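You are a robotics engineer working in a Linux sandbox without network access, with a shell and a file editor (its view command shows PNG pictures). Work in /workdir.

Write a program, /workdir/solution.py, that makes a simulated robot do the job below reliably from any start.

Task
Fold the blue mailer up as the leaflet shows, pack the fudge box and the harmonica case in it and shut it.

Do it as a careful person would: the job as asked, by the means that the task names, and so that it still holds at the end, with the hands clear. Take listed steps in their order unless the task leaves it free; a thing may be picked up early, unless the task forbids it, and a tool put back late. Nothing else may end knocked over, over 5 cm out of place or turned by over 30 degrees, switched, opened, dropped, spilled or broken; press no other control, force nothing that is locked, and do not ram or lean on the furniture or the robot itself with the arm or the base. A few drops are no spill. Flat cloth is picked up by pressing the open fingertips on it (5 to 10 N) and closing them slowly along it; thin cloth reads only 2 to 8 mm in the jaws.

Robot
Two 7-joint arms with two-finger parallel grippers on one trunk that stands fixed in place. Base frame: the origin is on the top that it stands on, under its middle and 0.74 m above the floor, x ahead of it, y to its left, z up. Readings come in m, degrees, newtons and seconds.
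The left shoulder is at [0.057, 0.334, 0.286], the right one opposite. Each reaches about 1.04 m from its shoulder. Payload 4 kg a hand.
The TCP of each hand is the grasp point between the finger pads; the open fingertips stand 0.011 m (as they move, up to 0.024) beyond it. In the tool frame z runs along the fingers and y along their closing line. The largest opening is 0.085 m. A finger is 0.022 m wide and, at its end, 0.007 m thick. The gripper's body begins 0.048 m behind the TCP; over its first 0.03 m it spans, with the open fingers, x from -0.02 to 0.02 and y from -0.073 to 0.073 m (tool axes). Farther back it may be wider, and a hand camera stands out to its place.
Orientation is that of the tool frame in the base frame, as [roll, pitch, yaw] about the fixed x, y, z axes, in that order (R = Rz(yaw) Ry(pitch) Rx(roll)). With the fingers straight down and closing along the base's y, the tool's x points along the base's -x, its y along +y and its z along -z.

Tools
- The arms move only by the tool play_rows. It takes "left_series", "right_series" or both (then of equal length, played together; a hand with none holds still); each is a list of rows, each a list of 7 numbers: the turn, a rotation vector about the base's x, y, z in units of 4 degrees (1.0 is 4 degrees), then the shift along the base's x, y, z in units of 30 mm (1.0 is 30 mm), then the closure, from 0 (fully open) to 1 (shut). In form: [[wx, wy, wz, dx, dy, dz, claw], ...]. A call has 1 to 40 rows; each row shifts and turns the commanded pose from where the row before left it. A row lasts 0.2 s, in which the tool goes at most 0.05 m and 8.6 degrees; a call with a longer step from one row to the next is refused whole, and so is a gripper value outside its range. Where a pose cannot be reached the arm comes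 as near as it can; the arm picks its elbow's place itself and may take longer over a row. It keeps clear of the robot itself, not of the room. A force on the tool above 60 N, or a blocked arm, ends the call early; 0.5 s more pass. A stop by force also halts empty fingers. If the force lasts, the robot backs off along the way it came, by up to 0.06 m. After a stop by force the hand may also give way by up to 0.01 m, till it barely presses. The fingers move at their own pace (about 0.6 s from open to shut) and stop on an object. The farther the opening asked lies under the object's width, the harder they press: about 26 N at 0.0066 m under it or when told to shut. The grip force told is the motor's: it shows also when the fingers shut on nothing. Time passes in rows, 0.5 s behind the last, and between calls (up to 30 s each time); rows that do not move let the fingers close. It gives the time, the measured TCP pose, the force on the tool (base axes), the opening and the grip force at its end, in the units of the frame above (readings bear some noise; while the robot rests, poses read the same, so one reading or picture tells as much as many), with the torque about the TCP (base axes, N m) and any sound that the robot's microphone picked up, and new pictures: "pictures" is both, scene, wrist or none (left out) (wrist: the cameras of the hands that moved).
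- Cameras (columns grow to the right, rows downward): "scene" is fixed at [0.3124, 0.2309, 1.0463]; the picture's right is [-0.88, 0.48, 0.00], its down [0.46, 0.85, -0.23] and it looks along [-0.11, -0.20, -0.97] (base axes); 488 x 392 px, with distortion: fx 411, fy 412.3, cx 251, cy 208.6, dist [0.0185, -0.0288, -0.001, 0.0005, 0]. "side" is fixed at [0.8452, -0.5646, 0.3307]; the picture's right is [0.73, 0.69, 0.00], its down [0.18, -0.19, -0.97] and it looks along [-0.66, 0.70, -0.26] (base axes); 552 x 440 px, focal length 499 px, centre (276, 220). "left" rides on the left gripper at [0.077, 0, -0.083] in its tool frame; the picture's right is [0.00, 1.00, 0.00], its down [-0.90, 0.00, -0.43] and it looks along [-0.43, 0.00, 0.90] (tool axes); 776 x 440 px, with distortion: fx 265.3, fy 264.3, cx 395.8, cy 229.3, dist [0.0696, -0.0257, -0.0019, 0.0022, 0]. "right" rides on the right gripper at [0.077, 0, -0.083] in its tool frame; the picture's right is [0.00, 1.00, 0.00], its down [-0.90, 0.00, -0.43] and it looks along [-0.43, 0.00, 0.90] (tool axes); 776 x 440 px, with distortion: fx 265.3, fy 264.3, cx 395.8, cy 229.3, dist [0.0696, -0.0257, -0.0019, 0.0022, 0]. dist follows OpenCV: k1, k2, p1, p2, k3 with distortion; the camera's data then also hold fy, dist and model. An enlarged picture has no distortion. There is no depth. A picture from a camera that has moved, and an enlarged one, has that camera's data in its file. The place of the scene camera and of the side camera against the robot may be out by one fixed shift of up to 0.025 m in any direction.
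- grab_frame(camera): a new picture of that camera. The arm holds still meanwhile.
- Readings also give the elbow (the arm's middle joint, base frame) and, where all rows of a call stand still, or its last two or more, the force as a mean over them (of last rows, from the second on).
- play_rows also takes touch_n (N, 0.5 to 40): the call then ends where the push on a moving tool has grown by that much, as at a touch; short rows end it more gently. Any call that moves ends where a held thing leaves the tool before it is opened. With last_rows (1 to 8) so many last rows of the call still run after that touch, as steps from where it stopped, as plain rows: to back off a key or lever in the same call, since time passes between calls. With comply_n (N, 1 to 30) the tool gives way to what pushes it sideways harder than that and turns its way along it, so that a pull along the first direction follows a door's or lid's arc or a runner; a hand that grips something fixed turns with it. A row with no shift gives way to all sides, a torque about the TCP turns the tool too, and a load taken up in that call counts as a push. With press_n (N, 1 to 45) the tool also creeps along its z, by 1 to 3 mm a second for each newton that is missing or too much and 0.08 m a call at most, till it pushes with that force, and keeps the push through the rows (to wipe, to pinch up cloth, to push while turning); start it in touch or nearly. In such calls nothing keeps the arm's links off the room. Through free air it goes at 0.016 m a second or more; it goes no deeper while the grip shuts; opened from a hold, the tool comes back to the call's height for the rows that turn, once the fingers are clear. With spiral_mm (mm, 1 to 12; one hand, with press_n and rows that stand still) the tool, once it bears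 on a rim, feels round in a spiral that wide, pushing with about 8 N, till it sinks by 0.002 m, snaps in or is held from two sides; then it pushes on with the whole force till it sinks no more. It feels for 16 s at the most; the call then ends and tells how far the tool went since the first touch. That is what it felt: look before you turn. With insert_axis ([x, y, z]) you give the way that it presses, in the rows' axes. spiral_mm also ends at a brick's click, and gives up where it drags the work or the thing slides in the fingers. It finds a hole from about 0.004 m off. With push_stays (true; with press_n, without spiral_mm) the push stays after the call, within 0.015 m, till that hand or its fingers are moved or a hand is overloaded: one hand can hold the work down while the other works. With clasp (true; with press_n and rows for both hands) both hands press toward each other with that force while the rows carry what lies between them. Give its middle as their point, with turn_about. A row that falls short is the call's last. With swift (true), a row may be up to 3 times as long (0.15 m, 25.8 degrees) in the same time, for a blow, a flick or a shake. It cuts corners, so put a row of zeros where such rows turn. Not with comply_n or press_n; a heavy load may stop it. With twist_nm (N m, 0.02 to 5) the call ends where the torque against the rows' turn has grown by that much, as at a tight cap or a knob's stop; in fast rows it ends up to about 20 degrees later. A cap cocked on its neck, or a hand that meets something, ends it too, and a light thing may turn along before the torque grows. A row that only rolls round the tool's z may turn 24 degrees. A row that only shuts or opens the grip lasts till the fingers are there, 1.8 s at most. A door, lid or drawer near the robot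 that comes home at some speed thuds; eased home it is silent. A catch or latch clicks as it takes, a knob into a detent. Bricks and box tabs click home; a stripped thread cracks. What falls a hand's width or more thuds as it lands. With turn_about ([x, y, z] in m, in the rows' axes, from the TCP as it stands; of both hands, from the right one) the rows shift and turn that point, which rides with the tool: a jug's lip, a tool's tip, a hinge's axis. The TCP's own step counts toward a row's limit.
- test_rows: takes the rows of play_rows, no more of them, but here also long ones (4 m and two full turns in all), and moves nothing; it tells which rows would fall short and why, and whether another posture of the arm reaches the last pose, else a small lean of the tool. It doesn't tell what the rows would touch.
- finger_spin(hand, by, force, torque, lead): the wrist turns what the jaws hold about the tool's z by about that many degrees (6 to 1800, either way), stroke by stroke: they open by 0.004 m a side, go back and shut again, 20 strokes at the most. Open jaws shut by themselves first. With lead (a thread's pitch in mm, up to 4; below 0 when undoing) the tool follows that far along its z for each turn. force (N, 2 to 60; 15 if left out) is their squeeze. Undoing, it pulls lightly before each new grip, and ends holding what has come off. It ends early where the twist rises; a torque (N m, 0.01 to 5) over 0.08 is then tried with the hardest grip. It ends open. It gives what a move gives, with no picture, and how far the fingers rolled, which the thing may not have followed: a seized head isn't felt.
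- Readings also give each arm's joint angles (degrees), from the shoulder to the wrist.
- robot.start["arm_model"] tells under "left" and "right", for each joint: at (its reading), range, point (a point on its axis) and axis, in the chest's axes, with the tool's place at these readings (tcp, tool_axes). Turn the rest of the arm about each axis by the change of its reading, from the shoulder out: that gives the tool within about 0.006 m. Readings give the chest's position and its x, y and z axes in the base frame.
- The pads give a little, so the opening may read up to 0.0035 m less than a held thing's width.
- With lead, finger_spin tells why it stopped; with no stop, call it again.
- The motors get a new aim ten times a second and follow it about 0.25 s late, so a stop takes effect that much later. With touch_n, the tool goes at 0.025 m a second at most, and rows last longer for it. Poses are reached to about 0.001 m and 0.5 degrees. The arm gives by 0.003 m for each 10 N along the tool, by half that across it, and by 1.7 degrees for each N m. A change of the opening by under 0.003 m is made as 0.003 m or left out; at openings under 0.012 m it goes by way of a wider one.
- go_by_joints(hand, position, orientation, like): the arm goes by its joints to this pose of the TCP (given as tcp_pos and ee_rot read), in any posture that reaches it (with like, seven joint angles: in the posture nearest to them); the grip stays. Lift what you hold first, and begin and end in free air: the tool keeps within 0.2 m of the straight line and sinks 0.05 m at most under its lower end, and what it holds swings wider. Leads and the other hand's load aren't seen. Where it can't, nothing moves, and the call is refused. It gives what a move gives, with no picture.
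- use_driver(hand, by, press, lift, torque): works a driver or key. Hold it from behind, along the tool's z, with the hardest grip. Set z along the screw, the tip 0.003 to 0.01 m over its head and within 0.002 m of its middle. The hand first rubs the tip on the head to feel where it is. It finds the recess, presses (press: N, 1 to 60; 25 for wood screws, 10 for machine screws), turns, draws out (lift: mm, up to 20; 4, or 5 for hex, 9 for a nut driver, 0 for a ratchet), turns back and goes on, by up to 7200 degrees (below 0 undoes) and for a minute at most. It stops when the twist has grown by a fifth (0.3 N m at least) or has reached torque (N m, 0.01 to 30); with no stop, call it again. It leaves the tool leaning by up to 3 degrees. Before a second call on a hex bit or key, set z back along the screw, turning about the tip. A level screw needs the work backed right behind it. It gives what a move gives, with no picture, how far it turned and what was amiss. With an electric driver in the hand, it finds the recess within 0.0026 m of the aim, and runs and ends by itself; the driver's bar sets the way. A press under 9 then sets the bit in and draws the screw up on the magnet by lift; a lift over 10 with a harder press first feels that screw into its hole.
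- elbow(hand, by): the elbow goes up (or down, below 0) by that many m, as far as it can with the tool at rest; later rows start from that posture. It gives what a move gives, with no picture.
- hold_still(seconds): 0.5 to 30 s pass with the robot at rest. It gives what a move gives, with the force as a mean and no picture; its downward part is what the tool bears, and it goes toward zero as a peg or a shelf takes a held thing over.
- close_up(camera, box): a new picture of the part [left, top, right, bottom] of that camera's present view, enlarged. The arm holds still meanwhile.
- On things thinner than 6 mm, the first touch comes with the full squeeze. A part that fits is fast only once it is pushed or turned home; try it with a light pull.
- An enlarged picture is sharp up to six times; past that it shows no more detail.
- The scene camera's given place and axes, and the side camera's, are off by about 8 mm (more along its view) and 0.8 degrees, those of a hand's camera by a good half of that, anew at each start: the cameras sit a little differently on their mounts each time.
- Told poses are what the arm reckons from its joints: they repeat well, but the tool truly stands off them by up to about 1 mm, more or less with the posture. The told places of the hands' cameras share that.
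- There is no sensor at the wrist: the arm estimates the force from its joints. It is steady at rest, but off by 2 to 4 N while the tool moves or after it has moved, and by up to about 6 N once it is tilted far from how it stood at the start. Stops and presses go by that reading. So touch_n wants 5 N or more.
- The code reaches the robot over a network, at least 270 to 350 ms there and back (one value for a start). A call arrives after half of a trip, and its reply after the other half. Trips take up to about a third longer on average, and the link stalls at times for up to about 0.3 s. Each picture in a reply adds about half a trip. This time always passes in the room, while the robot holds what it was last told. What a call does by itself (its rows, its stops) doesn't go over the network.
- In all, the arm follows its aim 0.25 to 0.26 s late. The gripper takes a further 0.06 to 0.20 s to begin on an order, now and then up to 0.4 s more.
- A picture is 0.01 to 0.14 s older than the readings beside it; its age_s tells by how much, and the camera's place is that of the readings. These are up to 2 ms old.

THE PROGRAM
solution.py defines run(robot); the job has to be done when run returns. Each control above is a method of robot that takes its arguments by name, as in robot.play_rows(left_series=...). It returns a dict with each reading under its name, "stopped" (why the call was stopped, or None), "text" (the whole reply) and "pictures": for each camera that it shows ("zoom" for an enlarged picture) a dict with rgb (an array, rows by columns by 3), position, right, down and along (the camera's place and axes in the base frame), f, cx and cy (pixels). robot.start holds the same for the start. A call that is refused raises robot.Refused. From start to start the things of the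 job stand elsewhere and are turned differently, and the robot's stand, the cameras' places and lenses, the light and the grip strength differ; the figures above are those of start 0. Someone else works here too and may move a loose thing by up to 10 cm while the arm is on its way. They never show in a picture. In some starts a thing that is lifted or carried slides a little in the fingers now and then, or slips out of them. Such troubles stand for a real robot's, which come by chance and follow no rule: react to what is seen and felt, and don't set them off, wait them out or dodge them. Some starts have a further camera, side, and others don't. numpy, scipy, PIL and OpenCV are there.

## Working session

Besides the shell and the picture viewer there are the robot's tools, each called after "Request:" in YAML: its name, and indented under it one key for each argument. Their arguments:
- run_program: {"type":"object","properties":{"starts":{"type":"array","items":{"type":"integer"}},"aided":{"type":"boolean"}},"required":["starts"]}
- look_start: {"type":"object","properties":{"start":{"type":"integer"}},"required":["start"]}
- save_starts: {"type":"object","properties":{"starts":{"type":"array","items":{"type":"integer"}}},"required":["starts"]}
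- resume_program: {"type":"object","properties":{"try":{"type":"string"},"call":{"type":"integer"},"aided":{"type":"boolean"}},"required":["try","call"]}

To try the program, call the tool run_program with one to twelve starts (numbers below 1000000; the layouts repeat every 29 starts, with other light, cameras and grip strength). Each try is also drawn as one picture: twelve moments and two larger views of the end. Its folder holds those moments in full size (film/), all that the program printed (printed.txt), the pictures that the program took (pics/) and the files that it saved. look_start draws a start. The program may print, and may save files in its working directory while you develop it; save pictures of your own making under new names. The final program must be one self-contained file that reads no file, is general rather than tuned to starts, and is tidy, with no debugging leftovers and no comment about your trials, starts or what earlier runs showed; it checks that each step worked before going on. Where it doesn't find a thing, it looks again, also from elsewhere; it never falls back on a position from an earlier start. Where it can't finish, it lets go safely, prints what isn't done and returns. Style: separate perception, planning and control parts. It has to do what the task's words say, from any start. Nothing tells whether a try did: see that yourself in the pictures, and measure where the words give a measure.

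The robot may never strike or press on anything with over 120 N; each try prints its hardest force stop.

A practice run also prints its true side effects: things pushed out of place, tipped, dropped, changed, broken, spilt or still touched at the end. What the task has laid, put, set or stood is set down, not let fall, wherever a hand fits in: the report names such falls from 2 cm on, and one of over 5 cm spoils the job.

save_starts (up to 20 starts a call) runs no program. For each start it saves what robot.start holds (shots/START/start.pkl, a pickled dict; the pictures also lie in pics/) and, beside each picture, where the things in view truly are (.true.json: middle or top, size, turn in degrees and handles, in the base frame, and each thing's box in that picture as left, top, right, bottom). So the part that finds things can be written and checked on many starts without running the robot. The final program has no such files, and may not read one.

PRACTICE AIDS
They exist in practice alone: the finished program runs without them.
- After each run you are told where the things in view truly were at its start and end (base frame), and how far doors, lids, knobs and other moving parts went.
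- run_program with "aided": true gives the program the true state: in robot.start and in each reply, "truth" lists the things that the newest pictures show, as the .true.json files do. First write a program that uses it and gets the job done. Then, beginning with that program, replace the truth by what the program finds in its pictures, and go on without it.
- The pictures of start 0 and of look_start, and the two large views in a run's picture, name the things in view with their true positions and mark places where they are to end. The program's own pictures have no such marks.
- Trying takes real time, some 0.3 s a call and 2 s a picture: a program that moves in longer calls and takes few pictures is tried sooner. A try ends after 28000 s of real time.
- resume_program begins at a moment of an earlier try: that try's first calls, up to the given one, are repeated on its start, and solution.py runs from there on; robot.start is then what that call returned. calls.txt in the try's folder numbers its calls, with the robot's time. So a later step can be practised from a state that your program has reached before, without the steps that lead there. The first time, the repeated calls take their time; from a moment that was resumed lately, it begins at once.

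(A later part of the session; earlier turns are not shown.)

Request:
run_program:
  starts: [307,310,311,313,314,315,316,317,318,309,292,306]
  aided: false

```text
start 307: the program ran to its end; ended at 775 s after 234 calls; force stops 0; side effects: none; picture: runs/074_start307/film.png
truly, at the start (base frame, m): blue mailer middle [0.214, -0.032, 0.002], turned 101.0 degrees; fudge box middle [0.225, -0.379, 0.011], turned -129.0 degrees; blue mailer inside top [0.21, -0.033, 0.003], turned 101.0 degrees; harmonica case middle [0.254, 0.284, 0.011], turned -138.0 degrees; blue mailer right front ear middle [0.277, 0.091, 0.002], turned to -0.0 degrees (shut 90.0, open 0.0); blue mailer front wall middle [0.299, -0.016, 0.002], turned to 0.0 degrees (shut 90.0, open 0.0); blue mailer right outer wall middle [0.191, 0.087, 0.002], turned to -0.0 degrees (shut 90.0, open 0.0); blue mailer right wall top middle [0.184, 0.122, 0.002], turned to 0.0 degrees (shut 90.0, open 0.0); blue mailer left inner wall middle [0.251, -0.221, 0.002], turned to 0.0 degrees (shut 90.0, open 0.0); blue mailer right inner wall middle [0.178, 0.156, 0.002], turned to 0.0 degrees (shut 90.0, open 0.0); blue mailer left wall top middle [0.244, -0.186, 0.002], turned to 0.0 degrees (shut 90.0, open 0.0); blue mailer left front ear middle [0.318, -0.123, 0.002], turned to -0.0 degrees (shut 90.0, open 0.0); blue mailer left outer wall middle [0.237, -0.151, 0.002], turned to -0.0 degrees (shut 90.0, open 0.0); blue mailer right back ear middle [0.11, 0.058, 0.002], turned to 0.0 degrees (shut 90.0, open 0.0); blue mailer back wall middle [0.129, -0.049, 0.002], turned to -0.0 degrees (shut 90.0, open 0.0); blue mailer left back ear middle [0.151, -0.155, 0.002], turned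 to 0.0 degrees (shut 90.0, open 0.0)
truly, at the end (base frame, m): blue mailer middle [0.264, 0.004, 0.002], turned 87.0 degrees; fudge box middle [0.268, 0.004, 0.014], turned -92.0 degrees; blue mailer inside top [0.26, 0.004, 0.003], turned 87.0 degrees; harmonica case middle [0.264, 0.005, 0.035], turned 87.0 degrees; blue mailer left wall top middle [0.26, -0.081, 0.067], turned to 85.8 degrees (shut 90.0, open 0.0); blue mailer right wall top middle [0.268, 0.089, 0.066], turned to 91.9 degrees (shut 90.0, open 0.0); blue mailer right front ear middle [0.299, 0.088, 0.033], turned to 89.5 degrees (shut 90.0, open 0.0); blue mailer left front ear middle [0.291, -0.082, 0.033], turned to 89.5 degrees (shut 90.0, open 0.0); blue mailer right outer wall middle [0.269, 0.093, 0.034], turned to 89.6 degrees (shut 90.0, open 0.0); blue mailer left outer wall middle [0.26, -0.084, 0.034], turned to 89.6 degrees (shut 90.0, open 0.0); blue mailer right lid wing middle [0.267, 0.077, 0.042], turned to 100.0 degrees (shut 90.0, open 0.0); blue mailer left lid wing middle [0.26, -0.068, 0.042], turned to 99.9 degrees (shut 90.0, open 0.0); blue mailer left inner wall middle [0.26, -0.077, 0.035], turned to 93.5 degrees (shut 90.0, open 0.0); blue mailer right inner wall middle [0.268, 0.086, 0.034], turned to 87.5 degrees (shut 90.0, open 0.0); blue mailer left back ear middle [0.231, -0.079, 0.032], turned to 89.5 degrees (shut 90.0, open 0.0); blue mailer right back ear middle [0.239, 0.091, 0.032], turned to 89.5 degrees (shut 90.0, open 0.0)
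truly, parts that move: blue mailer right front ear turns from 90 (shut) to 0 (open) degrees: -0 at the start, -16.7 to 119.8 on the way, 89.5 at the end; blue mailer front wall turns from 90 (shut) to 0 (open) degrees: 0 at the start, -6.8 to 143.2 on the way, 89.4 at the end; blue mailer right outer wall turns from 90 (shut) to 0 (open) degrees: -0 at the start, -0.1 to 90.4 on the way, 89.6 at the end; blue mailer right wall top turns from 90 (shut) to 0 (open) degrees: 0 at the start, 0 to 94.8 on the way, 91.9 at the end; blue mailer left inner wall turns from 90 (shut) to 0 (open) degrees: 0 at the start, 0 to 138.7 on the way, 93.5 at the end; blue mailer right inner wall turns from 90 (shut) to 0 (open) degrees: 0 at the start, 0 to 139.5 on the way, 87.5 at the end; blue mailer left wall top turns from 90 (shut) to 0 (open) degrees: 0 at the start, -0.4 to 88.9 on the way, 85.8 at the end; blue mailer left front ear turns from 90 (shut) to 0 (open) degrees: -0 at the start, -16.7 to 120.1 on the way, 89.5 at the end
Trouble in packing the harmonica case: stopped in row 4 (left hand): the held thing left the tool

start 310: the program ran to its end; ended at 687 s after 199 calls; force stops 0; side effects: none; picture: runs/074_start310/film.png
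truly, at the start (base frame, m): blue mailer middle [0.24, -0.023, 0.002], turned 116.0 degrees; fudge box middle [0.219, -0.389, 0.011], turned 14.0 degrees; blue mailer inside top [0.237, -0.024, 0.003], turned 116.0 degrees; harmonica case middle [0.191, 0.364, 0.011], turned 167.0 degrees; blue mailer left inner wall middle [0.324, -0.195, 0.002], turned to 0.0 degrees (shut 90.0, open 0.0); blue mailer left front ear middle [0.364, -0.083, 0.002], turned to -0.0 degrees (shut 90.0, open 0.0); blue mailer left wall top middle [0.309, -0.164, 0.002], turned to 0.0 degrees (shut 90.0, open 0.0); blue mailer left outer wall middle [0.293, -0.131, 0.002], turned to -0.0 degrees (shut 90.0, open 0.0); blue mailer right front ear middle [0.269, 0.112, 0.002], turned to -0.0 degrees (shut 90.0, open 0.0); blue mailer front wall middle [0.318, 0.015, 0.002], turned to 0.0 degrees (shut 90.0, open 0.0); blue mailer left back ear middle [0.211, -0.158, 0.002], turned to 0.0 degrees (shut 90.0, open 0.0); blue mailer right outer wall middle [0.187, 0.086, 0.002], turned to -0.0 degrees (shut 90.0, open 0.0); blue mailer right wall top middle [0.172, 0.118, 0.002], turned to 0.0 degrees (shut 90.0, open 0.0); blue mailer right inner wall middle [0.156, 0.15, 0.002], turned to 0.0 degrees (shut 90.0, open 0.0); blue mailer back wall middle [0.162, -0.06, 0.002], turned to -0.0 degrees (shut 90.0, open 0.0); blue mailer left lid wing middle [0.13, -0.188, 0.002], turned to 0.0 degrees (shut 90.0, open 0.0)
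truly, at the end (base frame, m): blue mailer middle [0.267, 0.005, 0.002], turned 90.0 degrees; fudge box middle [0.269, 0.005, 0.014], turned 90.0 degrees; blue mailer inside top [0.263, 0.005, 0.003], turned 90.0 degrees; harmonica case middle [0.266, 0.004, 0.035], turned 90.0 degrees; blue mailer left wall top middle [0.266, -0.08, 0.067], turned to 87.6 degrees (shut 90.0, open 0.0); blue mailer right wall top middle [0.267, 0.09, 0.066], turned to 91.8 degrees (shut 90.0, open 0.0); blue mailer left front ear middle [0.297, -0.08, 0.033], turned to 89.5 degrees (shut 90.0, open 0.0); blue mailer right front ear middle [0.298, 0.09, 0.033], turned to 89.5 degrees (shut 90.0, open 0.0); blue mailer left outer wall middle [0.266, -0.083, 0.034], turned to 89.6 degrees (shut 90.0, open 0.0); blue mailer right outer wall middle [0.267, 0.094, 0.034], turned to 89.6 degrees (shut 90.0, open 0.0); blue mailer left lid wing middle [0.265, -0.068, 0.041], turned to 99.9 degrees (shut 90.0, open 0.0); blue mailer right lid wing middle [0.266, 0.078, 0.041], turned to 99.8 degrees (shut 90.0, open 0.0); blue mailer left inner wall middle [0.266, -0.076, 0.035], turned to 91.8 degrees (shut 90.0, open 0.0); blue mailer right inner wall middle [0.267, 0.087, 0.034], turned to 87.6 degrees (shut 90.0, open 0.0); blue mailer left back ear middle [0.237, -0.08, 0.032], turned to 89.5 degrees (shut 90.0, open 0.0); blue mailer right back ear middle [0.238, 0.09, 0.032], turned to 89.5 degrees (shut 90.0, open 0.0)
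truly, parts that move: blue mailer left inner wall turns from 90 (shut) to 0 (open) degrees: 0 at the start, 0 to 138.1 on the way, 91.8 at the end; blue mailer left front ear turns from 90 (shut) to 0 (open) degrees: -0 at the start, -14.1 to 120.2 on the way, 89.5 at the end; blue mailer left wall top turns from 90 (shut) to 0 (open) degrees: 0 at the start, -0.5 to 91.1 on the way, 87.6 at the end; blue mailer left outer wall turns from 90 (shut) to 0 (open) degrees: -0 at the start, -0.2 to 90.4 on the way, 89.6 at the end; blue mailer right front ear turns from 90 (shut) to 0 (open) degrees: -0 at the start, -14.1 to 121.2 on the way, 89.5 at the end; blue mailer front wall turns from 90 (shut) to 0 (open) degrees: 0 at the start, -7.3 to 142.3 on the way, 89.3 at the end; blue mailer left back ear turns from 90 (shut) to 0 (open) degrees: 0 at the start, -17.6 to 132.8 on the way, 89.5 at the end; blue mailer right outer wall turns from 90 (shut) to 0 (open) degrees: -0 at the start, -0.1 to 90.4 on the way, 89.6 at the end

start 311: the program ran to its end; ended at 777 s after 230 calls; force stops 0; side effects: none; picture: runs/074_start311/film.png
truly, at the start (base frame, m): blue mailer middle [0.109, 0.151, 0.002], turned 88.0 degrees; fudge box middle [0.102, -0.195, 0.011], turned 158.0 degrees; blue mailer inside top [0.105, 0.151, 0.003], turned 88.0 degrees; harmonica case middle [0.004, 0.445, 0.011], turned -157.0 degrees; blue mailer left front ear middle [0.191, 0.039, 0.002], turned to -0.0 degrees (shut 90.0, open 0.0); blue mailer front wall middle [0.195, 0.148, 0.002], turned to 0.0 degrees (shut 90.0, open 0.0); blue mailer left outer wall middle [0.105, 0.03, 0.002], turned to -0.0 degrees (shut 90.0, open 0.0); blue mailer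 left wall top middle [0.104, -0.006, 0.002], turned to 0.0 degrees (shut 90.0, open 0.0); blue mailer left inner wall middle [0.103, -0.041, 0.002], turned to 0.0 degrees (shut 90.0, open 0.0); blue mailer right front ear middle [0.197, 0.257, 0.002], turned to -0.0 degrees (shut 90.0, open 0.0)
truly, at the end (base frame, m): blue mailer middle [0.163, 0.009, 0.002], turned 91.0 degrees; fudge box middle [0.167, 0.009, 0.014], turned -89.0 degrees; blue mailer inside top [0.159, 0.009, 0.003], turned 91.0 degrees; harmonica case middle [0.163, 0.011, 0.035], turned 91.0 degrees; blue mailer left wall top middle [0.164, -0.076, 0.067], turned to 86.4 degrees (shut 90.0, open 0.0); blue mailer right wall top middle [0.162, 0.094, 0.067], turned to 86.0 degrees (shut 90.0, open 0.0); blue mailer left front ear middle [0.194, -0.076, 0.033], turned to 89.5 degrees (shut 90.0, open 0.0); blue mailer right front ear middle [0.192, 0.094, 0.033], turned to 89.5 degrees (shut 90.0, open 0.0); blue mailer left outer wall middle [0.164, -0.08, 0.034], turned to 89.6 degrees (shut 90.0, open 0.0); blue mailer left lid wing middle [0.162, -0.064, 0.041], turned to 99.7 degrees (shut 90.0, open 0.0); blue mailer left inner wall middle [0.164, -0.073, 0.035], turned to 92.9 degrees (shut 90.0, open 0.0); blue mailer right outer wall middle [0.162, 0.097, 0.034], turned to 89.6 degrees (shut 90.0, open 0.0); blue mailer right inner wall middle [0.162, 0.09, 0.035], turned to 93.3 degrees (shut 90.0, open 0.0); blue mailer right lid wing middle [0.161, 0.082, 0.041], turned to 99.7 degrees (shut 90.0, open 0.0); blue mailer left back ear middle [0.134, -0.077, 0.032], turned to 89.5 degrees (shut 90.0, open 0.0); blue mailer lid middle [0.162, 0.009, 0.064], turned to 91.5 degrees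 (shut 90.0, open 0.0)
truly, parts that move: blue mailer left front ear turns from 90 (shut) to 0 (open) degrees: -0 at the start, -20.6 to 121.1 on the way, 89.5 at the end; blue mailer front wall turns from 90 (shut) to 0 (open) degrees: 0 at the start, -5.9 to 144.6 on the way, 89.4 at the end; blue mailer left outer wall turns from 90 (shut) to 0 (open) degrees: -0 at the start, -0 to 90.4 on the way, 89.6 at the end; blue mailer left wall top turns from 90 (shut) to 0 (open) degrees: 0 at the start, -0.5 to 89.7 on the way, 86.4 at the end; blue mailer left inner wall turns from 90 (shut) to 0 (open) degrees: 0 at the start, 0 to 139 on the way, 92.9 at the end; blue mailer right front ear turns from 90 (shut) to 0 (open) degrees: -0 at the start, -20.6 to 124.4 on the way, 89.5 at the end; blue mailer right outer wall turns from 90 (shut) to 0 (open) degrees: -0 at the start, -0 to 90.4 on the way, 89.6 at the end; blue mailer right wall top turns from 90 (shut) to 0 (open) degrees: 0 at the start, 0 to 89.3 on the way, 86 at the end

start 313: the program ran to its end; ended at 733 s after 213 calls; force stops 0; side effects: none; picture: runs/074_start313/film.png
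truly, at the start (base frame, m): blue mailer middle [0.239, 0.071, 0.002], turned 63.0 degrees; fudge box middle [0.18, -0.206, 0.011], turned 165.0 degrees; blue mailer inside top [0.235, 0.072, 0.003], turned 63.0 degrees; harmonica case middle [0.285, 0.414, 0.011], turned 97.0 degrees; blue mailer front wall middle [0.315, 0.031, 0.002], turned to 0.0 degrees (shut 90.0, open 0.0); blue mailer left front ear middle [0.265, -0.065, 0.002], turned to -0.0 degrees (shut 90.0, open 0.0); blue mailer right front ear middle [0.364, 0.129, 0.002], turned to -0.0 degrees (shut 90.0, open 0.0); blue mailer left outer wall middle [0.183, -0.037, 0.002], turned to -0.0 degrees (shut 90.0, open 0.0); blue mailer right outer wall middle [0.294, 0.178, 0.002], turned to -0.0 degrees (shut 90.0, open 0.0); blue mailer left wall top middle [0.167, -0.069, 0.002], turned to 0.0 degrees (shut 90.0, open 0.0); blue mailer right wall top middle [0.31, 0.21, 0.002], turned to 0.0 degrees (shut 90.0, open 0.0); blue mailer right inner wall middle [0.326, 0.241, 0.002], turned to 0.0 degrees (shut 90.0, open 0.0); blue mailer left inner wall middle [0.151, -0.1, 0.002], turned to 0.0 degrees (shut 90.0, open 0.0); blue mailer back wall middle [0.161, 0.11, 0.002], turned to -0.0 degrees (shut 90.0, open 0.0); blue mailer left back ear middle [0.113, 0.013, 0.002], turned to 0.0 degrees (shut 90.0, open 0.0); blue mailer right back ear middle [0.212, 0.206, 0.002], turned to 0.0 degrees (shut 90.0, open 0.0)
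truly, at the end (base frame, m): blue mailer middle [0.262, 0.008, 0.002], turned 90.0 degrees; fudge box middle [0.263, 0.01, 0.014], turned -91.0 degrees; blue mailer inside top [0.258, 0.008, 0.003], turned 90.0 degrees; harmonica case middle [0.261, 0.01, 0.035], turned -91.0 degrees; blue mailer left wall top middle [0.261, -0.077, 0.067], turned to 87.8 degrees (shut 90.0, open 0.0); blue mailer right wall top middle [0.262, 0.094, 0.067], turned to 90.4 degrees (shut 90.0, open 0.0); blue mailer left front ear middle [0.291, -0.077, 0.033], turned to 89.5 degrees (shut 90.0, open 0.0); blue mailer right front ear middle [0.293, 0.093, 0.033], turned to 89.5 degrees (shut 90.0, open 0.0); blue mailer left outer wall middle [0.261, -0.08, 0.034], turned to 89.6 degrees (shut 90.0, open 0.0); blue mailer right outer wall middle [0.262, 0.097, 0.034], turned to 89.6 degrees (shut 90.0, open 0.0); blue mailer left lid wing middle [0.26, -0.065, 0.041], turned to 99.9 degrees (shut 90.0, open 0.0); blue mailer left inner wall middle [0.261, -0.073, 0.035], turned to 91.5 degrees (shut 90.0, open 0.0); blue mailer right lid wing middle [0.261, 0.081, 0.041], turned to 100.0 degrees (shut 90.0, open 0.0); blue mailer right inner wall middle [0.262, 0.09, 0.035], turned to 89.0 degrees (shut 90.0, open 0.0); blue mailer left back ear middle [0.231, -0.077, 0.032], turned to 89.5 degrees (shut 90.0, open 0.0); blue mailer right back ear middle [0.233, 0.094, 0.032], turned to 89.5 degrees (shut 90.0, open 0.0)
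truly, parts that move: blue mailer front wall turns from 90 (shut) to 0 (open) degrees: 0 at the start, -7 to 144.3 on the way, 89.2 at the end; blue mailer left front ear turns from 90 (shut) to 0 (open) degrees: -0 at the start, -19.9 to 121.1 on the way, 89.5 at the end; blue mailer right front ear turns from 90 (shut) to 0 (open) degrees: -0 at the start, -19.9 to 122.9 on the way, 89.5 at the end; blue mailer left outer wall turns from 90 (shut) to 0 (open) degrees: -0 at the start, -0.3 to 90.4 on the way, 89.6 at the end; blue mailer right outer wall turns from 90 (shut) to 0 (open) degrees: -0 at the start, -0.1 to 90.5 on the way, 89.6 at the end; blue mailer left wall top turns from 90 (shut) to 0 (open) degrees: 0 at the start, -0.5 to 91.3 on the way, 87.8 at the end; blue mailer right wall top turns from 90 (shut) to 0 (open) degrees: 0 at the start, 0 to 93.6 on the way, 90.4 at the end; blue mailer right inner wall turns from 90 (shut) to 0 (open) degrees: 0 at the start, 0 to 138.5 on the way, 89 at the end

start 314: the program ran to its end; ended at 811 s after 253 calls; force stops 0; side effects: none; picture: runs/074_start314/film.png
truly, at the start (base frame, m): blue mailer middle [0.218, -0.027, 0.002], turned 125.0 degrees; fudge box middle [0.258, -0.375, 0.011], turned -7.0 degrees; blue mailer inside top [0.215, -0.029, 0.003], turned 125.0 degrees; harmonica case middle [0.317, 0.238, 0.011], turned -92.0 degrees; blue mailer left inner wall middle [0.327, -0.185, 0.002], turned to 0.0 degrees (shut 90.0, open 0.0); blue mailer left wall top middle [0.307, -0.156, 0.002], turned to 0.0 degrees (shut 90.0, open 0.0); blue mailer left outer wall middle [0.287, -0.127, 0.002], turned to -0.0 degrees (shut 90.0, open 0.0); blue mailer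 left front ear middle [0.35, -0.068, 0.002], turned to -0.0 degrees (shut 90.0, open 0.0); blue mailer front wall middle [0.289, 0.022, 0.002], turned to 0.0 degrees (shut 90.0, open 0.0); blue mailer left back ear middle [0.21, -0.165, 0.002], turned to 0.0 degrees (shut 90.0, open 0.0); blue mailer right front ear middle [0.227, 0.111, 0.002], turned to -0.0 degrees (shut 90.0, open 0.0); blue mailer left lid wing middle [0.135, -0.208, 0.002], turned to 0.0 degrees (shut 90.0, open 0.0)
truly, at the end (base frame, m): blue mailer middle [0.263, 0.008, 0.002], turned 89.0 degrees; fudge box middle [0.267, 0.006, 0.014], turned 89.0 degrees; blue mailer inside top [0.259, 0.008, 0.003], turned 89.0 degrees; harmonica case middle [0.262, 0.006, 0.035], turned 90.0 degrees; blue mailer right wall top middle [0.264, 0.093, 0.066], turned to 91.2 degrees (shut 90.0, open 0.0); blue mailer left wall top middle [0.262, -0.078, 0.067], turned to 89.4 degrees (shut 90.0, open 0.0); blue mailer right front ear middle [0.294, 0.092, 0.033], turned to 89.5 degrees (shut 90.0, open 0.0); blue mailer left front ear middle [0.292, -0.078, 0.033], turned to 89.5 degrees (shut 90.0, open 0.0); blue mailer right outer wall middle [0.264, 0.096, 0.034], turned to 89.6 degrees (shut 90.0, open 0.0); blue mailer left outer wall middle [0.262, -0.081, 0.034], turned to 89.6 degrees (shut 90.0, open 0.0); blue mailer right lid wing middle [0.262, 0.08, 0.041], turned to 99.9 degrees (shut 90.0, open 0.0); blue mailer right inner wall middle [0.264, 0.089, 0.034], turned to 88.2 degrees (shut 90.0, open 0.0); blue mailer left lid wing middle [0.261, -0.065, 0.041], turned to 99.9 degrees (shut 90.0, open 0.0); blue mailer left inner wall middle [0.262, -0.074, 0.035], turned to 89.9 degrees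 (shut 90.0, open 0.0); blue mailer right back ear middle [0.234, 0.093, 0.032], turned to 89.5 degrees (shut 90.0, open 0.0); blue mailer left back ear middle [0.232, -0.077, 0.032], turned to 89.5 degrees (shut 90.0, open 0.0)
truly, parts that move: blue mailer left inner wall turns from 90 (shut) to 0 (open) degrees: 0 at the start, 0 to 125.9 on the way, 89.9 at the end; blue mailer left wall top turns from 90 (shut) to 0 (open) degrees: 0 at the start, -0.4 to 92.9 on the way, 89.4 at the end; blue mailer left outer wall turns from 90 (shut) to 0 (open) degrees: -0 at the start, -0 to 90.4 on the way, 89.6 at the end; blue mailer left front ear turns from 90 (shut) to 0 (open) degrees: -0 at the start, -18.2 to 122.6 on the way, 89.5 at the end; blue mailer front wall turns from 90 (shut) to 0 (open) degrees: 0 at the start, -6.7 to 143.6 on the way, 89.2 at the end; blue mailer left back ear turns from 90 (shut) to 0 (open) degrees: 0 at the start, -16.3 to 133.4 on the way, 89.5 at the end; blue mailer right front ear turns from 90 (shut) to 0 (open) degrees: -0 at the start, -18.2 to 123.2 on the way, 89.5 at the end; blue mailer left lid wing turns from 90 (shut) to 0 (open) degrees: 0 at the start, 0 to 172 on the way, 99.9 at the end
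Trouble in packing the harmonica case: stopped in row 6 (left hand): the held thing left the tool

start 315: the program ran to its end; ended at 706 s after 202 calls; force stops 0; side effects: none; picture: runs/074_start315/film.png
truly, at the start (base frame, m): blue mailer middle [0.21, -0.049, 0.002], turned 82.0 degrees; fudge box middle [0.206, -0.41, 0.011], turned -134.0 degrees; blue mailer inside top [0.206, -0.049, 0.003], turned 82.0 degrees; harmonica case middle [0.08, 0.219, 0.011], turned 40.0 degrees; peg middle [0.276, -0.64, 0.008], turned 178.0 degrees; peg middle [0.281, -0.7, 0.008], turned -175.0 degrees; blue mailer right front ear middle [0.31, 0.046, 0.002], turned to -0.0 degrees (shut 90.0, open 0.0); peg middle [0.276, -0.77, 0.008], turned 168.0 degrees; blue mailer front wall middle [0.295, -0.062, 0.002], turned to 0.0 degrees (shut 90.0, open 0.0)
truly, at the end (base frame, m): blue mailer middle [0.266, 0.009, 0.002], turned 90.0 degrees; fudge box middle [0.269, 0.008, 0.014], turned -90.0 degrees; blue mailer inside top [0.262, 0.009, 0.003], turned 90.0 degrees; harmonica case middle [0.266, 0.012, 0.035], turned -90.0 degrees; blue mailer left wall top middle [0.266, -0.076, 0.067], turned to 90.3 degrees (shut 90.0, open 0.0); blue mailer right wall top middle [0.267, 0.094, 0.066], turned to 91.7 degrees (shut 90.0, open 0.0); blue mailer left front ear middle [0.296, -0.076, 0.033], turned to 89.5 degrees (shut 90.0, open 0.0); blue mailer right front ear middle [0.297, 0.094, 0.033], turned to 89.5 degrees (shut 90.0, open 0.0); blue mailer left outer wall middle [0.266, -0.08, 0.034], turned to 89.6 degrees (shut 90.0, open 0.0); blue mailer right outer wall middle [0.267, 0.097, 0.034], turned to 89.6 degrees (shut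 90.0, open 0.0); blue mailer left lid wing middle [0.264, -0.064, 0.041], turned to 99.9 degrees (shut 90.0, open 0.0); blue mailer left inner wall middle [0.266, -0.073, 0.035], turned to 89.1 degrees (shut 90.0, open 0.0); blue mailer right lid wing middle [0.265, 0.082, 0.041], turned to 99.9 degrees (shut 90.0, open 0.0); blue mailer right inner wall middle [0.266, 0.09, 0.034], turned to 87.7 degrees (shut 90.0, open 0.0); blue mailer left back ear middle [0.236, -0.076, 0.032], turned to 89.5 degrees (shut 90.0, open 0.0); blue mailer right back ear middle [0.237, 0.094, 0.032], turned to 89.5 degrees (shut 90.0, open 0.0)
truly, parts that move: blue mailer right front ear turns from 90 (shut) to 0 (open) degrees: -0 at the start, -16.9 to 118.4 on the way, 89.5 at the end; blue mailer front wall turns from 90 (shut) to 0 (open) degrees: 0 at the start, -7 to 143.1 on the way, 89.3 at the end; blue mailer right inner wall turns from 90 (shut) to 0 (open) degrees: 0 at the start, 0 to 139 on the way, 87.7 at the end; blue mailer right wall top turns from 90 (shut) to 0 (open) degrees: 0 at the start, 0 to 94.8 on the way, 91.7 at the end; blue mailer right outer wall turns from 90 (shut) to 0 (open) degrees: -0 at the start, -0.1 to 90.5 on the way, 89.6 at the end; blue mailer right back ear turns from 90 (shut) to 0 (open) degrees: 0 at the start, -16.4 to 128.4 on the way, 89.5 at the end; blue mailer right lid wing turns from 90 (shut) to 0 (open) degrees: 0 at the start, 0 to 172 on the way, 99.9 at the end; blue mailer back wall turns from 90 (shut) to 0 (open) degrees: -0 at the start, -0.1 to 143.8 on the way, 91.1 at the end

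start 316: the program ran to its end; ended at 738 s after 211 calls; force stops 0; side effects: none; picture: runs/074_start316/film.png
truly, at the start (base frame, m): blue mailer middle [0.213, -0.065, 0.002], turned 96.0 degrees; fudge box middle [0.195, -0.4, 0.011], turned 70.0 degrees; blue mailer inside top [0.209, -0.066, 0.003], turned 96.0 degrees; harmonica case middle [0.257, 0.363, 0.011], turned -174.0 degrees; blue mailer right front ear middle [0.287, 0.051, 0.002], turned to -0.0 degrees (shut 90.0, open 0.0); blue mailer front wall middle [0.299, -0.057, 0.002], turned to 0.0 degrees (shut 90.0, open 0.0); blue mailer right outer wall middle [0.201, 0.055, 0.002], turned to -0.0 degrees (shut 90.0, open 0.0); blue mailer right wall top middle [0.198, 0.091, 0.002], turned to 0.0 degrees (shut 90.0, open 0.0); blue mailer left front ear middle [0.309, -0.165, 0.002], turned to -0.0 degrees (shut 90.0, open 0.0); blue mailer right inner wall middle [0.194, 0.126, 0.002], turned to 0.0 degrees (shut 90.0, open 0.0); peg middle [0.276, -0.64, 0.008], turned 178.0 degrees; blue mailer left inner wall middle [0.233, -0.257, 0.002], turned to 0.0 degrees (shut 90.0, open 0.0); blue mailer left outer wall middle [0.225, -0.186, 0.002], turned to -0.0 degrees (shut 90.0, open 0.0); blue mailer right back ear middle [0.118, 0.034, 0.002], turned to 0.0 degrees (shut 90.0, open 0.0); blue mailer left wall top middle [0.229, -0.222, 0.002], turned to 0.0 degrees (shut 90.0, open 0.0)
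truly, at the end (base frame, m): blue mailer middle [0.265, 0.007, 0.002], turned 89.0 degrees; fudge box middle [0.27, 0.007, 0.014], turned -92.0 degrees; blue mailer inside top [0.261, 0.007, 0.003], turned 89.0 degrees; harmonica case middle [0.264, 0.008, 0.035], turned 89.0 degrees; blue mailer left wall top middle [0.264, -0.078, 0.067], turned to 87.0 degrees (shut 90.0, open 0.0); blue mailer right wall top middle [0.267, 0.092, 0.066], turned to 91.8 degrees (shut 90.0, open 0.0); blue mailer left front ear middle [0.294, -0.079, 0.033], turned to 89.5 degrees (shut 90.0, open 0.0); blue mailer right front ear middle [0.298, 0.091, 0.033], turned to 89.5 degrees (shut 90.0, open 0.0); blue mailer left outer wall middle [0.264, -0.082, 0.034], turned to 89.6 degrees (shut 90.0, open 0.0); blue mailer right outer wall middle [0.267, 0.096, 0.034], turned to 89.6 degrees (shut 90.0, open 0.0); blue mailer left lid wing middle [0.263, -0.066, 0.041], turned to 99.8 degrees (shut 90.0, open 0.0); blue mailer left inner wall middle [0.264, -0.074, 0.035], turned to 92.3 degrees (shut 90.0, open 0.0); blue mailer right lid wing middle [0.266, 0.08, 0.041], turned to 99.8 degrees (shut 90.0, open 0.0); blue mailer right inner wall middle [0.267, 0.088, 0.034], turned to 87.6 degrees (shut 90.0, open 0.0); blue mailer left back ear middle [0.234, -0.077, 0.032], turned to 89.5 degrees (shut 90.0, open 0.0); blue mailer right back ear middle [0.238, 0.093, 0.032], turned to 89.5 degrees (shut 90.0, open 0.0)
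truly, parts that move: blue mailer right front ear turns from 90 (shut) to 0 (open) degrees: -0 at the start, -16.2 to 114.5 on the way, 89.5 at the end; blue mailer front wall turns from 90 (shut) to 0 (open) degrees: 0 at the start, -6.3 to 143 on the way, 89.2 at the end; blue mailer right outer wall turns from 90 (shut) to 0 (open) degrees: -0 at the start, -0.1 to 90.5 on the way, 89.6 at the end; blue mailer right wall top turns from 90 (shut) to 0 (open) degrees: 0 at the start, 0 to 94.9 on the way, 91.8 at the end; blue mailer left front ear turns from 90 (shut) to 0 (open) degrees: -0 at the start, -16.2 to 122.2 on the way, 89.5 at the end; blue mailer right inner wall turns from 90 (shut) to 0 (open) degrees: 0 at the start, 0 to 138.8 on the way, 87.6 at the end; blue mailer left inner wall turns from 90 (shut) to 0 (open) degrees: 0 at the start, 0 to 138.8 on the way, 92.3 at the end; blue mailer left outer wall turns from 90 (shut) to 0 (open) degrees: -0 at the start, -0.2 to 90.5 on the way, 89.6 at the end
Trouble in laying the blank ready: the fingers met the fudge box

start 317: the program ran to its end; ended at 705 s after 198 calls; force stops 0; side effects: none; picture: runs/074_start317/film.png
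truly, at the start (base frame, m): blue mailer middle [0.239, 0.013, 0.002], turned 127.0 degrees; fudge box middle [0.271, -0.32, 0.011], turned 84.0 degrees; blue mailer inside top [0.235, 0.01, 0.003], turned 127.0 degrees; harmonica case middle [0.278, 0.397, 0.011], turned 91.0 degrees; blue mailer left inner wall middle [0.356, -0.14, 0.002], turned to 0.0 degrees (shut 90.0, open 0.0); blue mailer left wall top middle [0.334, -0.112, 0.002], turned to 0.0 degrees (shut 90.0, open 0.0); blue mailer left front ear middle [0.372, -0.022, 0.002], turned to -0.0 degrees (shut 90.0, open 0.0); blue mailer left outer wall middle [0.312, -0.083, 0.002], turned to -0.0 degrees (shut 90.0, open 0.0); blue mailer left back ear middle [0.237, -0.126, 0.002], turned to 0.0 degrees (shut 90.0, open 0.0); blue mailer front wall middle [0.307, 0.065, 0.002], turned to 0.0 degrees (shut 90.0, open 0.0); blue mailer left lid wing middle [0.164, -0.172, 0.002], turned to 0.0 degrees (shut 90.0, open 0.0); blue mailer back wall middle [0.17, -0.04, 0.002], turned to -0.0 degrees (shut 90.0, open 0.0); blue mailer right front ear middle [0.24, 0.151, 0.002], turned to -0.0 degrees (shut 90.0, open 0.0); blue mailer lid middle [0.103, -0.092, 0.002], turned to -0.0 degrees (shut 90.0, open 0.0)
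truly, at the end (base frame, m): blue mailer middle [0.268, 0.007, 0.002], turned 89.0 degrees; fudge box middle [0.271, 0.004, 0.014], turned 89.0 degrees; blue mailer inside top [0.264, 0.007, 0.003], turned 89.0 degrees; harmonica case middle [0.269, 0.007, 0.035], turned -91.0 degrees; blue mailer left wall top middle [0.267, -0.079, 0.067], turned to 85.1 degrees (shut 90.0, open 0.0); blue mailer right wall top middle [0.27, 0.092, 0.066], turned to 91.9 degrees (shut 90.0, open 0.0); blue mailer left front ear middle [0.297, -0.079, 0.033], turned to 89.5 degrees (shut 90.0, open 0.0); blue mailer right front ear middle [0.301, 0.091, 0.033], turned to 89.5 degrees (shut 90.0, open 0.0); blue mailer left outer wall middle [0.267, -0.082, 0.034], turned to 89.6 degrees (shut 90.0, open 0.0); blue mailer right outer wall middle [0.27, 0.095, 0.034], turned to 89.6 degrees (shut 90.0, open 0.0); blue mailer left lid wing middle [0.266, -0.066, 0.041], turned to 99.9 degrees (shut 90.0, open 0.0); blue mailer left inner wall middle [0.267, -0.075, 0.035], turned to 94.3 degrees (shut 90.0, open 0.0); blue mailer right lid wing middle [0.269, 0.08, 0.041], turned to 99.9 degrees (shut 90.0, open 0.0); blue mailer right inner wall middle [0.27, 0.088, 0.034], turned to 87.4 degrees (shut 90.0, open 0.0); blue mailer left back ear middle [0.237, -0.078, 0.032], turned to 89.5 degrees (shut 90.0, open 0.0); blue mailer right back ear middle [0.241, 0.092, 0.032], turned to 89.5 degrees (shut 90.0, open 0.0)
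truly, parts that move: blue mailer left inner wall turns from 90 (shut) to 0 (open) degrees: 0 at the start, 0 to 138.2 on the way, 94.3 at the end; blue mailer left wall top turns from 90 (shut) to 0 (open) degrees: 0 at the start, -0.4 to 88.5 on the way, 85.1 at the end; blue mailer left front ear turns from 90 (shut) to 0 (open) degrees: -0 at the start, -15.4 to 122.3 on the way, 89.5 at the end; blue mailer left outer wall turns from 90 (shut) to 0 (open) degrees: -0 at the start, -0 to 90.4 on the way, 89.6 at the end; blue mailer left back ear turns from 90 (shut) to 0 (open) degrees: 0 at the start, -13.5 to 132.6 on the way, 89.5 at the end; blue mailer front wall turns from 90 (shut) to 0 (open) degrees: 0 at the start, -6.2 to 142.8 on the way, 89.2 at the end; blue mailer left lid wing turns from 90 (shut) to 0 (open) degrees: 0 at the start, -0.3 to 172 on the way, 99.9 at the end; blue mailer back wall turns from 90 (shut) to 0 (open) degrees: -0 at the start, -0.1 to 142.7 on the way, 91.1 at the end

start 318: the program ran to its end; ended at 551 s after 192 calls; force stops 0; side effects: none; picture: runs/074_start318/film.png
truly, at the start (base frame, m): blue mailer middle [0.238, 0.068, 0.002], turned 70.0 degrees; fudge box middle [0.257, -0.297, 0.011], turned 102.0 degrees; blue mailer inside top [0.234, 0.07, 0.003], turned 70.0 degrees; harmonica case middle [0.165, 0.432, 0.011], turned 134.0 degrees; blue mailer front wall middle [0.319, 0.04, 0.002], turned to 0.0 degrees (shut 90.0, open 0.0); blue mailer left front ear middle [0.282, -0.063, 0.002], turned to -0.0 degrees (shut 90.0, open 0.0); blue mailer right front ear middle [0.355, 0.142, 0.002], turned to -0.0 degrees (shut 90.0, open 0.0); blue mailer left outer wall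 middle [0.198, -0.046, 0.002], turned to -0.0 degrees (shut 90.0, open 0.0); blue mailer left wall top middle [0.186, -0.08, 0.002], turned to 0.0 degrees (shut 90.0, open 0.0); blue mailer left inner wall middle [0.174, -0.113, 0.002], turned to 0.0 degrees (shut 90.0, open 0.0); blue mailer right outer wall middle [0.278, 0.182, 0.002], turned to -0.0 degrees (shut 90.0, open 0.0); blue mailer back wall middle [0.156, 0.097, 0.002], turned to -0.0 degrees (shut 90.0, open 0.0); blue mailer left back ear middle [0.122, -0.006, 0.002], turned to 0.0 degrees (shut 90.0, open 0.0); blue mailer right wall top middle [0.29, 0.216, 0.002], turned to 0.0 degrees (shut 90.0, open 0.0); blue mailer right inner wall middle [0.302, 0.249, 0.002], turned to 0.0 degrees (shut 90.0, open 0.0); blue mailer right back ear middle [0.194, 0.199, 0.002], turned to 0.0 degrees (shut 90.0, open 0.0)
truly, at the end (base frame, m): blue mailer middle [0.294, 0.009, 0.002], turned 85.0 degrees; fudge box middle [0.266, -0.321, 0.011], turned -176.0 degrees; blue mailer inside top [0.29, 0.009, 0.003], turned 85.0 degrees; harmonica case middle [0.165, 0.432, 0.011], turned 134.0 degrees; blue mailer left wall top middle [0.279, -0.147, 0.002], turned to 0.6 degrees (shut 90.0, open 0.0); blue mailer left outer wall middle [0.283, -0.112, 0.002], turned to -0.0 degrees (shut 90.0, open 0.0); blue mailer left inner wall middle [0.276, -0.182, 0.002], turned to 0.0 degrees (shut 90.0, open 0.0); blue mailer right outer wall middle [0.305, 0.129, 0.002], turned to 0.0 degrees (shut 90.0, open 0.0); blue mailer right wall top middle [0.308, 0.165, 0.002], turned to 0.4 degrees (shut 90.0, open 0.0); blue mailer right back ear middle [0.219, 0.125, 0.002], turned to 0.1 degrees (shut 90.0, open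 0.0); blue mailer right inner wall middle [0.311, 0.2, 0.002], turned to 0.1 degrees (shut 90.0, open 0.0); blue mailer left back ear middle [0.199, -0.092, 0.002], turned to 0.1 degrees (shut 90.0, open 0.0); blue mailer left front ear middle [0.369, -0.107, 0.002], turned to 0.1 degrees (shut 90.0, open 0.0); blue mailer right front ear middle [0.389, 0.109, 0.002], turned to 0.1 degrees (shut 90.0, open 0.0); blue mailer back wall middle [0.208, 0.017, 0.002], turned to 0.0 degrees (shut 90.0, open 0.0); blue mailer right lid wing middle [0.132, 0.125, 0.002], turned to 0.0 degrees (shut 90.0, open 0.0)
truly, parts that move: blue mailer front wall turns from 90 (shut) to 0 (open) degrees: 0 at the start, 0 to 0.1 on the way, 0.1 at the end; blue mailer left front ear turns from 90 (shut) to 0 (open) degrees: -0 at the start, -0 to 0.1 on the way, 0.1 at the end; blue mailer right front ear turns from 90 (shut) to 0 (open) degrees: -0 at the start, -0 to 0.1 on the way, 0.1 at the end; blue mailer left outer wall turns from 90 (shut) to 0 (open) degrees: -0 at the start, -0 to -0 on the way, -0 at the end; blue mailer left wall top turns from 90 (shut) to 0 (open) degrees: 0 at the start, 0 to 0.6 on the way, 0.6 at the end; blue mailer left inner wall turns from 90 (shut) to 0 (open) degrees: 0 at the start, 0 to 0 on the way, 0 at the end; blue mailer right outer wall turns from 90 (shut) to 0 (open) degrees: -0 at the start, -0 to -0 on the way, 0 at the end; blue mailer back wall turns from 90 (shut) to 0 (open) degrees: -0 at the start, -0 to -0 on the way, 0 at the end
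Trouble in laying the blank ready: the harmonica case is not where it was
Trouble in laying the blank ready: the harmonica case is not where it was
Trouble in laying the blank ready: the harmonica case is not where it was
Trouble in laying the blank ready: the harmonica case is not where it was
Not done: laying the blank ready, lifting the front wall, creasing the back wall, standing the back wall up, standing the front wall up, turning in the left ears, turning in the right ears, rolling in the left side wall, rolling in the right side wall, turning in the left lid wing, turning in the right lid wing, creasing the tuck, packing the fudge box, packing the harmonica case, shutting the lid, pushing the box back from the table's edge.

start 309: the program ran to its end; ended at 698 s after 200 calls; force stops 0; side effects: none; picture: runs/074_start309/film.png
truly, at the start (base frame, m): blue mailer middle [0.242, 0.064, 0.002], turned 95.0 degrees; fudge box middle [0.004, -0.212, 0.011], turned 74.0 degrees; blue mailer inside top [0.238, 0.063, 0.003], turned 95.0 degrees; harmonica case middle [0.236, 0.364, 0.011], turned 4.0 degrees; blue mailer left front ear middle [0.335, -0.038, 0.002], turned to -0.0 degrees (shut 90.0, open 0.0); blue mailer front wall middle [0.328, 0.071, 0.002], turned to 0.0 degrees (shut 90.0, open 0.0); blue mailer left outer wall middle [0.252, -0.057, 0.002], turned to -0.0 degrees (shut 90.0, open 0.0); blue mailer left wall top middle [0.255, -0.093, 0.002], turned to 0.0 degrees (shut 90.0, open 0.0); blue mailer right front ear middle [0.318, 0.179, 0.002], turned to -0.0 degrees (shut 90.0, open 0.0); blue mailer left inner wall middle [0.257, -0.128, 0.002], turned to 0.0 degrees (shut 90.0, open 0.0); blue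 mailer left back ear middle [0.166, -0.052, 0.002], turned to 0.0 degrees (shut 90.0, open 0.0); blue mailer right outer wall middle [0.232, 0.184, 0.002], turned to -0.0 degrees (shut 90.0, open 0.0); blue mailer back wall middle [0.155, 0.057, 0.002], turned to -0.0 degrees (shut 90.0, open 0.0); blue mailer right wall top middle [0.229, 0.22, 0.002], turned to 0.0 degrees (shut 90.0, open 0.0); blue mailer right inner wall middle [0.226, 0.255, 0.002], turned to 0.0 degrees (shut 90.0, open 0.0); blue mailer right back ear middle [0.148, 0.165, 0.002], turned to 0.0 degrees (shut 90.0, open 0.0)
truly, at the end (base frame, m): blue mailer middle [0.265, 0.006, 0.002], turned 89.0 degrees; fudge box middle [0.268, 0.005, 0.014], turned 89.0 degrees; blue mailer inside top [0.261, 0.006, 0.003], turned 89.0 degrees; harmonica case middle [0.264, 0.005, 0.035], turned -91.0 degrees; blue mailer left wall top middle [0.263, -0.08, 0.067], turned to 89.9 degrees (shut 90.0, open 0.0); blue mailer right wall top middle [0.267, 0.091, 0.066], turned to 91.7 degrees (shut 90.0, open 0.0); blue mailer left front ear middle [0.294, -0.08, 0.033], turned to 89.5 degrees (shut 90.0, open 0.0); blue mailer right front ear middle [0.297, 0.09, 0.033], turned to 89.5 degrees (shut 90.0, open 0.0); blue mailer left outer wall middle [0.263, -0.083, 0.034], turned to 89.6 degrees (shut 90.0, open 0.0); blue mailer right outer wall middle [0.267, 0.094, 0.034], turned to 89.6 degrees (shut 90.0, open 0.0); blue mailer left lid wing middle [0.262, -0.067, 0.041], turned to 99.8 degrees (shut 90.0, open 0.0); blue mailer left inner wall middle [0.263, -0.076, 0.035], turned to 89.4 degrees (shut 90.0, open 0.0); blue mailer right lid wing middle [0.265, 0.079, 0.041], turned to 99.8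 degrees (shut 90.0, open 0.0); blue mailer right inner wall middle [0.267, 0.087, 0.034], turned to 87.7 degrees (shut 90.0, open 0.0); blue mailer left back ear middle [0.234, -0.079, 0.032], turned to 89.5 degrees (shut 90.0, open 0.0); blue mailer right back ear middle [0.237, 0.091, 0.032], turned to 89.5 degrees (shut 90.0, open 0.0)
truly, parts that move: blue mailer left front ear turns from 90 (shut) to 0 (open) degrees: -0 at the start, -18.7 to 120.2 on the way, 89.5 at the end; blue mailer front wall turns from 90 (shut) to 0 (open) degrees: 0 at the start, -7.2 to 143.8 on the way, 89.3 at the end; blue mailer left outer wall turns from 90 (shut) to 0 (open) degrees: -0 at the start, -0.3 to 90.4 on the way, 89.6 at the end; blue mailer left wall top turns from 90 (shut) to 0 (open) degrees: 0 at the start, -0.4 to 92.8 on the way, 89.9 at the end; blue mailer right front ear turns from 90 (shut) to 0 (open) degrees: -0 at the start, -18.7 to 120.2 on the way, 89.5 at the end; blue mailer left inner wall turns from 90 (shut) to 0 (open) degrees: 0 at the start, 0 to 125 on the way, 89.4 at the end; blue mailer left back ear turns from 90 (shut) to 0 (open) degrees: 0 at the start, -15.9 to 132.5 on the way, 89.5 at the end; blue mailer right outer wall turns from 90 (shut) to 0 (open) degrees: -0 at the start, -0.1 to 90.4 on the way, 89.6 at the end

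start 292: the program ran to its end; ended at 731 s after 206 calls; force stops 0; side effects: none; picture: runs/074_start292/film.png
truly, at the start (base frame, m): blue mailer middle [0.226, 0.034, 0.002], turned 107.0 degrees; fudge box middle [0.174, -0.298, 0.011], turned -90.0 degrees; blue mailer inside top [0.222, 0.033, 0.003], turned 107.0 degrees; harmonica case middle [0.246, 0.406, 0.011], turned -93.0 degrees; blue mailer left front ear middle [0.339, -0.045, 0.002], turned to -0.0 degrees (shut 90.0, open 0.0); blue mailer left wall top middle [0.272, -0.116, 0.002], turned to 0.0 degrees (shut 90.0, open 0.0); blue mailer left outer wall middle [0.261, -0.082, 0.002], turned to -0.0 degrees (shut 90.0, open 0.0); blue mailer left inner wall middle [0.282, -0.15, 0.002], turned to 0.0 degrees (shut 90.0, open 0.0); blue mailer front wall middle [0.309, 0.059, 0.002], turned to 0.0 degrees (shut 90.0, open 0.0); blue mailer right front ear middle [0.276, 0.163, 0.002], turned to -0.0 degrees (shut 90.0, open 0.0); blue mailer left back ear middle [0.176, -0.095, 0.002], turned to 0.0 degrees (shut 90.0, open 0.0); blue mailer back wall middle [0.143, 0.009, 0.002], turned to -0.0 degrees (shut 90.0, open 0.0); blue mailer right inner wall middle [0.171, 0.218, 0.002], turned to 0.0 degrees (shut 90.0, open 0.0); blue mailer right wall top middle [0.181, 0.184, 0.002], turned to 0.0 degrees (shut 90.0, open 0.0); blue mailer right outer wall middle [0.191, 0.15, 0.002], turned to -0.0 degrees (shut 90.0, open 0.0); blue mailer left lid wing middle [0.091, -0.112, 0.002], turned to 0.0 degrees (shut 90.0, open 0.0)
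truly, at the end (base frame, m): blue mailer middle [0.271, 0.01, 0.002], turned 89.0 degrees; fudge box middle [0.274, 0.011, 0.014], turned -91.0 degrees; blue mailer inside top [0.267, 0.01, 0.003], turned 89.0 degrees; harmonica case middle [0.27, 0.011, 0.035], turned 89.0 degrees; blue mailer left wall top middle [0.269, -0.075, 0.067], turned to 85.5 degrees (shut 90.0, open 0.0); blue mailer right wall top middle [0.272, 0.095, 0.066], turned to 91.6 degrees (shut 90.0, open 0.0); blue mailer left front ear middle [0.3, -0.076, 0.033], turned to 89.5 degrees (shut 90.0, open 0.0); blue mailer right front ear middle [0.303, 0.094, 0.033], turned to 89.5 degrees (shut 90.0, open 0.0); blue mailer left outer wall middle [0.269, -0.079, 0.034], turned to 89.6 degrees (shut 90.0, open 0.0); blue mailer left lid wing middle [0.269, -0.063, 0.042], turned to 100.0 degrees (shut 90.0, open 0.0); blue mailer right outer wall middle [0.273, 0.098, 0.034], turned to 89.6 degrees (shut 90.0, open 0.0); blue mailer left inner wall middle [0.27, -0.072, 0.035], turned to 93.9 degrees (shut 90.0, open 0.0); blue mailer right lid wing middle [0.271, 0.083, 0.042], turned to 99.9 degrees (shut 90.0, open 0.0); blue mailer right inner wall middle [0.272, 0.091, 0.034], turned to 87.8 degrees (shut 90.0, open 0.0); blue mailer left back ear middle [0.24, -0.075, 0.032], turned to 89.5 degrees (shut 90.0, open 0.0); blue mailer right back ear middle [0.243, 0.095, 0.032], turned to 89.5 degrees (shut 90.0, open 0.0)
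truly, parts that move: blue mailer left front ear turns from 90 (shut) to 0 (open) degrees: -0 at the start, -14.6 to 122.9 on the way, 89.5 at the end; blue mailer left wall top turns from 90 (shut) to 0 (open) degrees: 0 at the start, -0.4 to 89.4 on the way, 85.5 at the end; blue mailer left outer wall turns from 90 (shut) to 0 (open) degrees: -0 at the start, -0.2 to 90.4 on the way, 89.6 at the end; blue mailer left inner wall turns from 90 (shut) to 0 (open) degrees: 0 at the start, 0 to 138.9 on the way, 93.9 at the end; blue mailer front wall turns from 90 (shut) to 0 (open) degrees: 0 at the start, -7 to 142.4 on the way, 89.3 at the end; blue mailer right front ear turns from 90 (shut) to 0 (open) degrees: -0 at the start, -14.6 to 120.2 on the way, 89.5 at the end; blue mailer left back ear turns from 90 (shut) to 0 (open) degrees: 0 at the start, -16.1 to 131.4 on the way, 89.5 at the end; blue mailer back wall turns from 90 (shut) to 0 (open) degrees: -0 at the start, -0.1 to 143.7 on the way, 91 at the end

start 306: the program ran to its end; ended at 758 s after 223 calls; force stops 0; side effects: none; picture: runs/074_start306/film.png
truly, at the start (base frame, m): blue mailer middle [0.155, 0.077, 0.002], turned 102.0 degrees; fudge box middle [0.198, -0.301, 0.011], turned -93.0 degrees; blue mailer inside top [0.151, 0.077, 0.003], turned 102.0 degrees; harmonica case middle [0.219, 0.339, 0.011], turned -155.0 degrees; blue mailer left front ear middle [0.261, -0.011, 0.002], turned to -0.0 degrees (shut 90.0, open 0.0); blue mailer left inner wall middle [0.195, -0.11, 0.002], turned to 0.0 degrees (shut 90.0, open 0.0); blue mailer left wall top middle [0.188, -0.076, 0.002], turned to 0.0 degrees (shut 90.0, open 0.0); blue mailer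 front wall middle [0.239, 0.095, 0.002], turned to 0.0 degrees (shut 90.0, open 0.0); blue mailer left outer wall middle [0.18, -0.041, 0.002], turned to -0.0 degrees (shut 90.0, open 0.0)
truly, at the end (base frame, m): blue mailer middle [0.26, 0.005, 0.002], turned 88.0 degrees; fudge box middle [0.263, 0.004, 0.014], turned 88.0 degrees; blue mailer inside top [0.256, 0.006, 0.003], turned 88.0 degrees; harmonica case middle [0.262, 0.006, 0.035], turned 88.0 degrees; blue mailer left wall top middle [0.257, -0.08, 0.067], turned to 89.6 degrees (shut 90.0, open 0.0); blue mailer right wall top middle [0.263, 0.091, 0.066], turned to 91.9 degrees (shut 90.0, open 0.0); blue mailer left front ear middle [0.288, -0.081, 0.033], turned to 89.5 degrees (shut 90.0, open 0.0); blue mailer right front ear middle [0.294, 0.089, 0.033], turned to 89.5 degrees (shut 90.0, open 0.0); blue mailer left outer wall middle [0.257, -0.083, 0.034], turned to 89.6 degrees (shut 90.0, open 0.0); blue mailer right outer wall middle [0.264, 0.094, 0.034], turned to 89.6 degrees (shut 90.0, open 0.0); blue mailer left lid wing middle [0.256, -0.067, 0.041], turned to 99.8 degrees (shut 90.0, open 0.0); blue mailer left inner wall middle [0.257, -0.076, 0.035], turned to 89.8 degrees (shut 90.0, open 0.0); blue mailer right lid wing middle [0.262, 0.078, 0.041], turned to 99.7 degrees (shut 90.0, open 0.0); blue mailer right inner wall middle [0.263, 0.087, 0.034], turned to 87.5 degrees (shut 90.0, open 0.0); blue mailer left back ear middle [0.228, -0.079, 0.032], turned to 89.5 degrees (shut 90.0, open 0.0); blue mailer right back ear middle [0.234, 0.092, 0.032], turned to 89.5 degrees (shut 90.0, open 0.0)
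truly, parts that move: blue mailer left front ear turns from 90 (shut) to 0 (open) degrees: -0 at the start, -18.5 to 120.6 on the way, 89.5 at the end; blue mailer left inner wall turns from 90 (shut) to 0 (open) degrees: 0 at the start, 0 to 139.4 on the way, 89.8 at the end; blue mailer left wall top turns from 90 (shut) to 0 (open) degrees: 0 at the start, -0.5 to 92.9 on the way, 89.6 at the end; blue mailer front wall turns from 90 (shut) to 0 (open) degrees: 0 at the start, -6.6 to 143.8 on the way, 89.5 at the end; blue mailer left outer wall turns from 90 (shut) to 0 (open) degrees: -0 at the start, -0.6 to 90.4 on the way, 89.6 at the end; blue mailer left back ear turns from 90 (shut) to 0 (open) degrees: 0 at the start, -17.5 to 131.6 on the way, 89.5 at the end; blue mailer left lid wing turns from 90 (shut) to 0 (open) degrees: 0 at the start, 0 to 172 on the way, 99.8 at the end; blue mailer right front ear turns from 90 (shut) to 0 (open) degrees: -0 at the start, -18.5 to 120.8 on the way, 89.5 at the end
```

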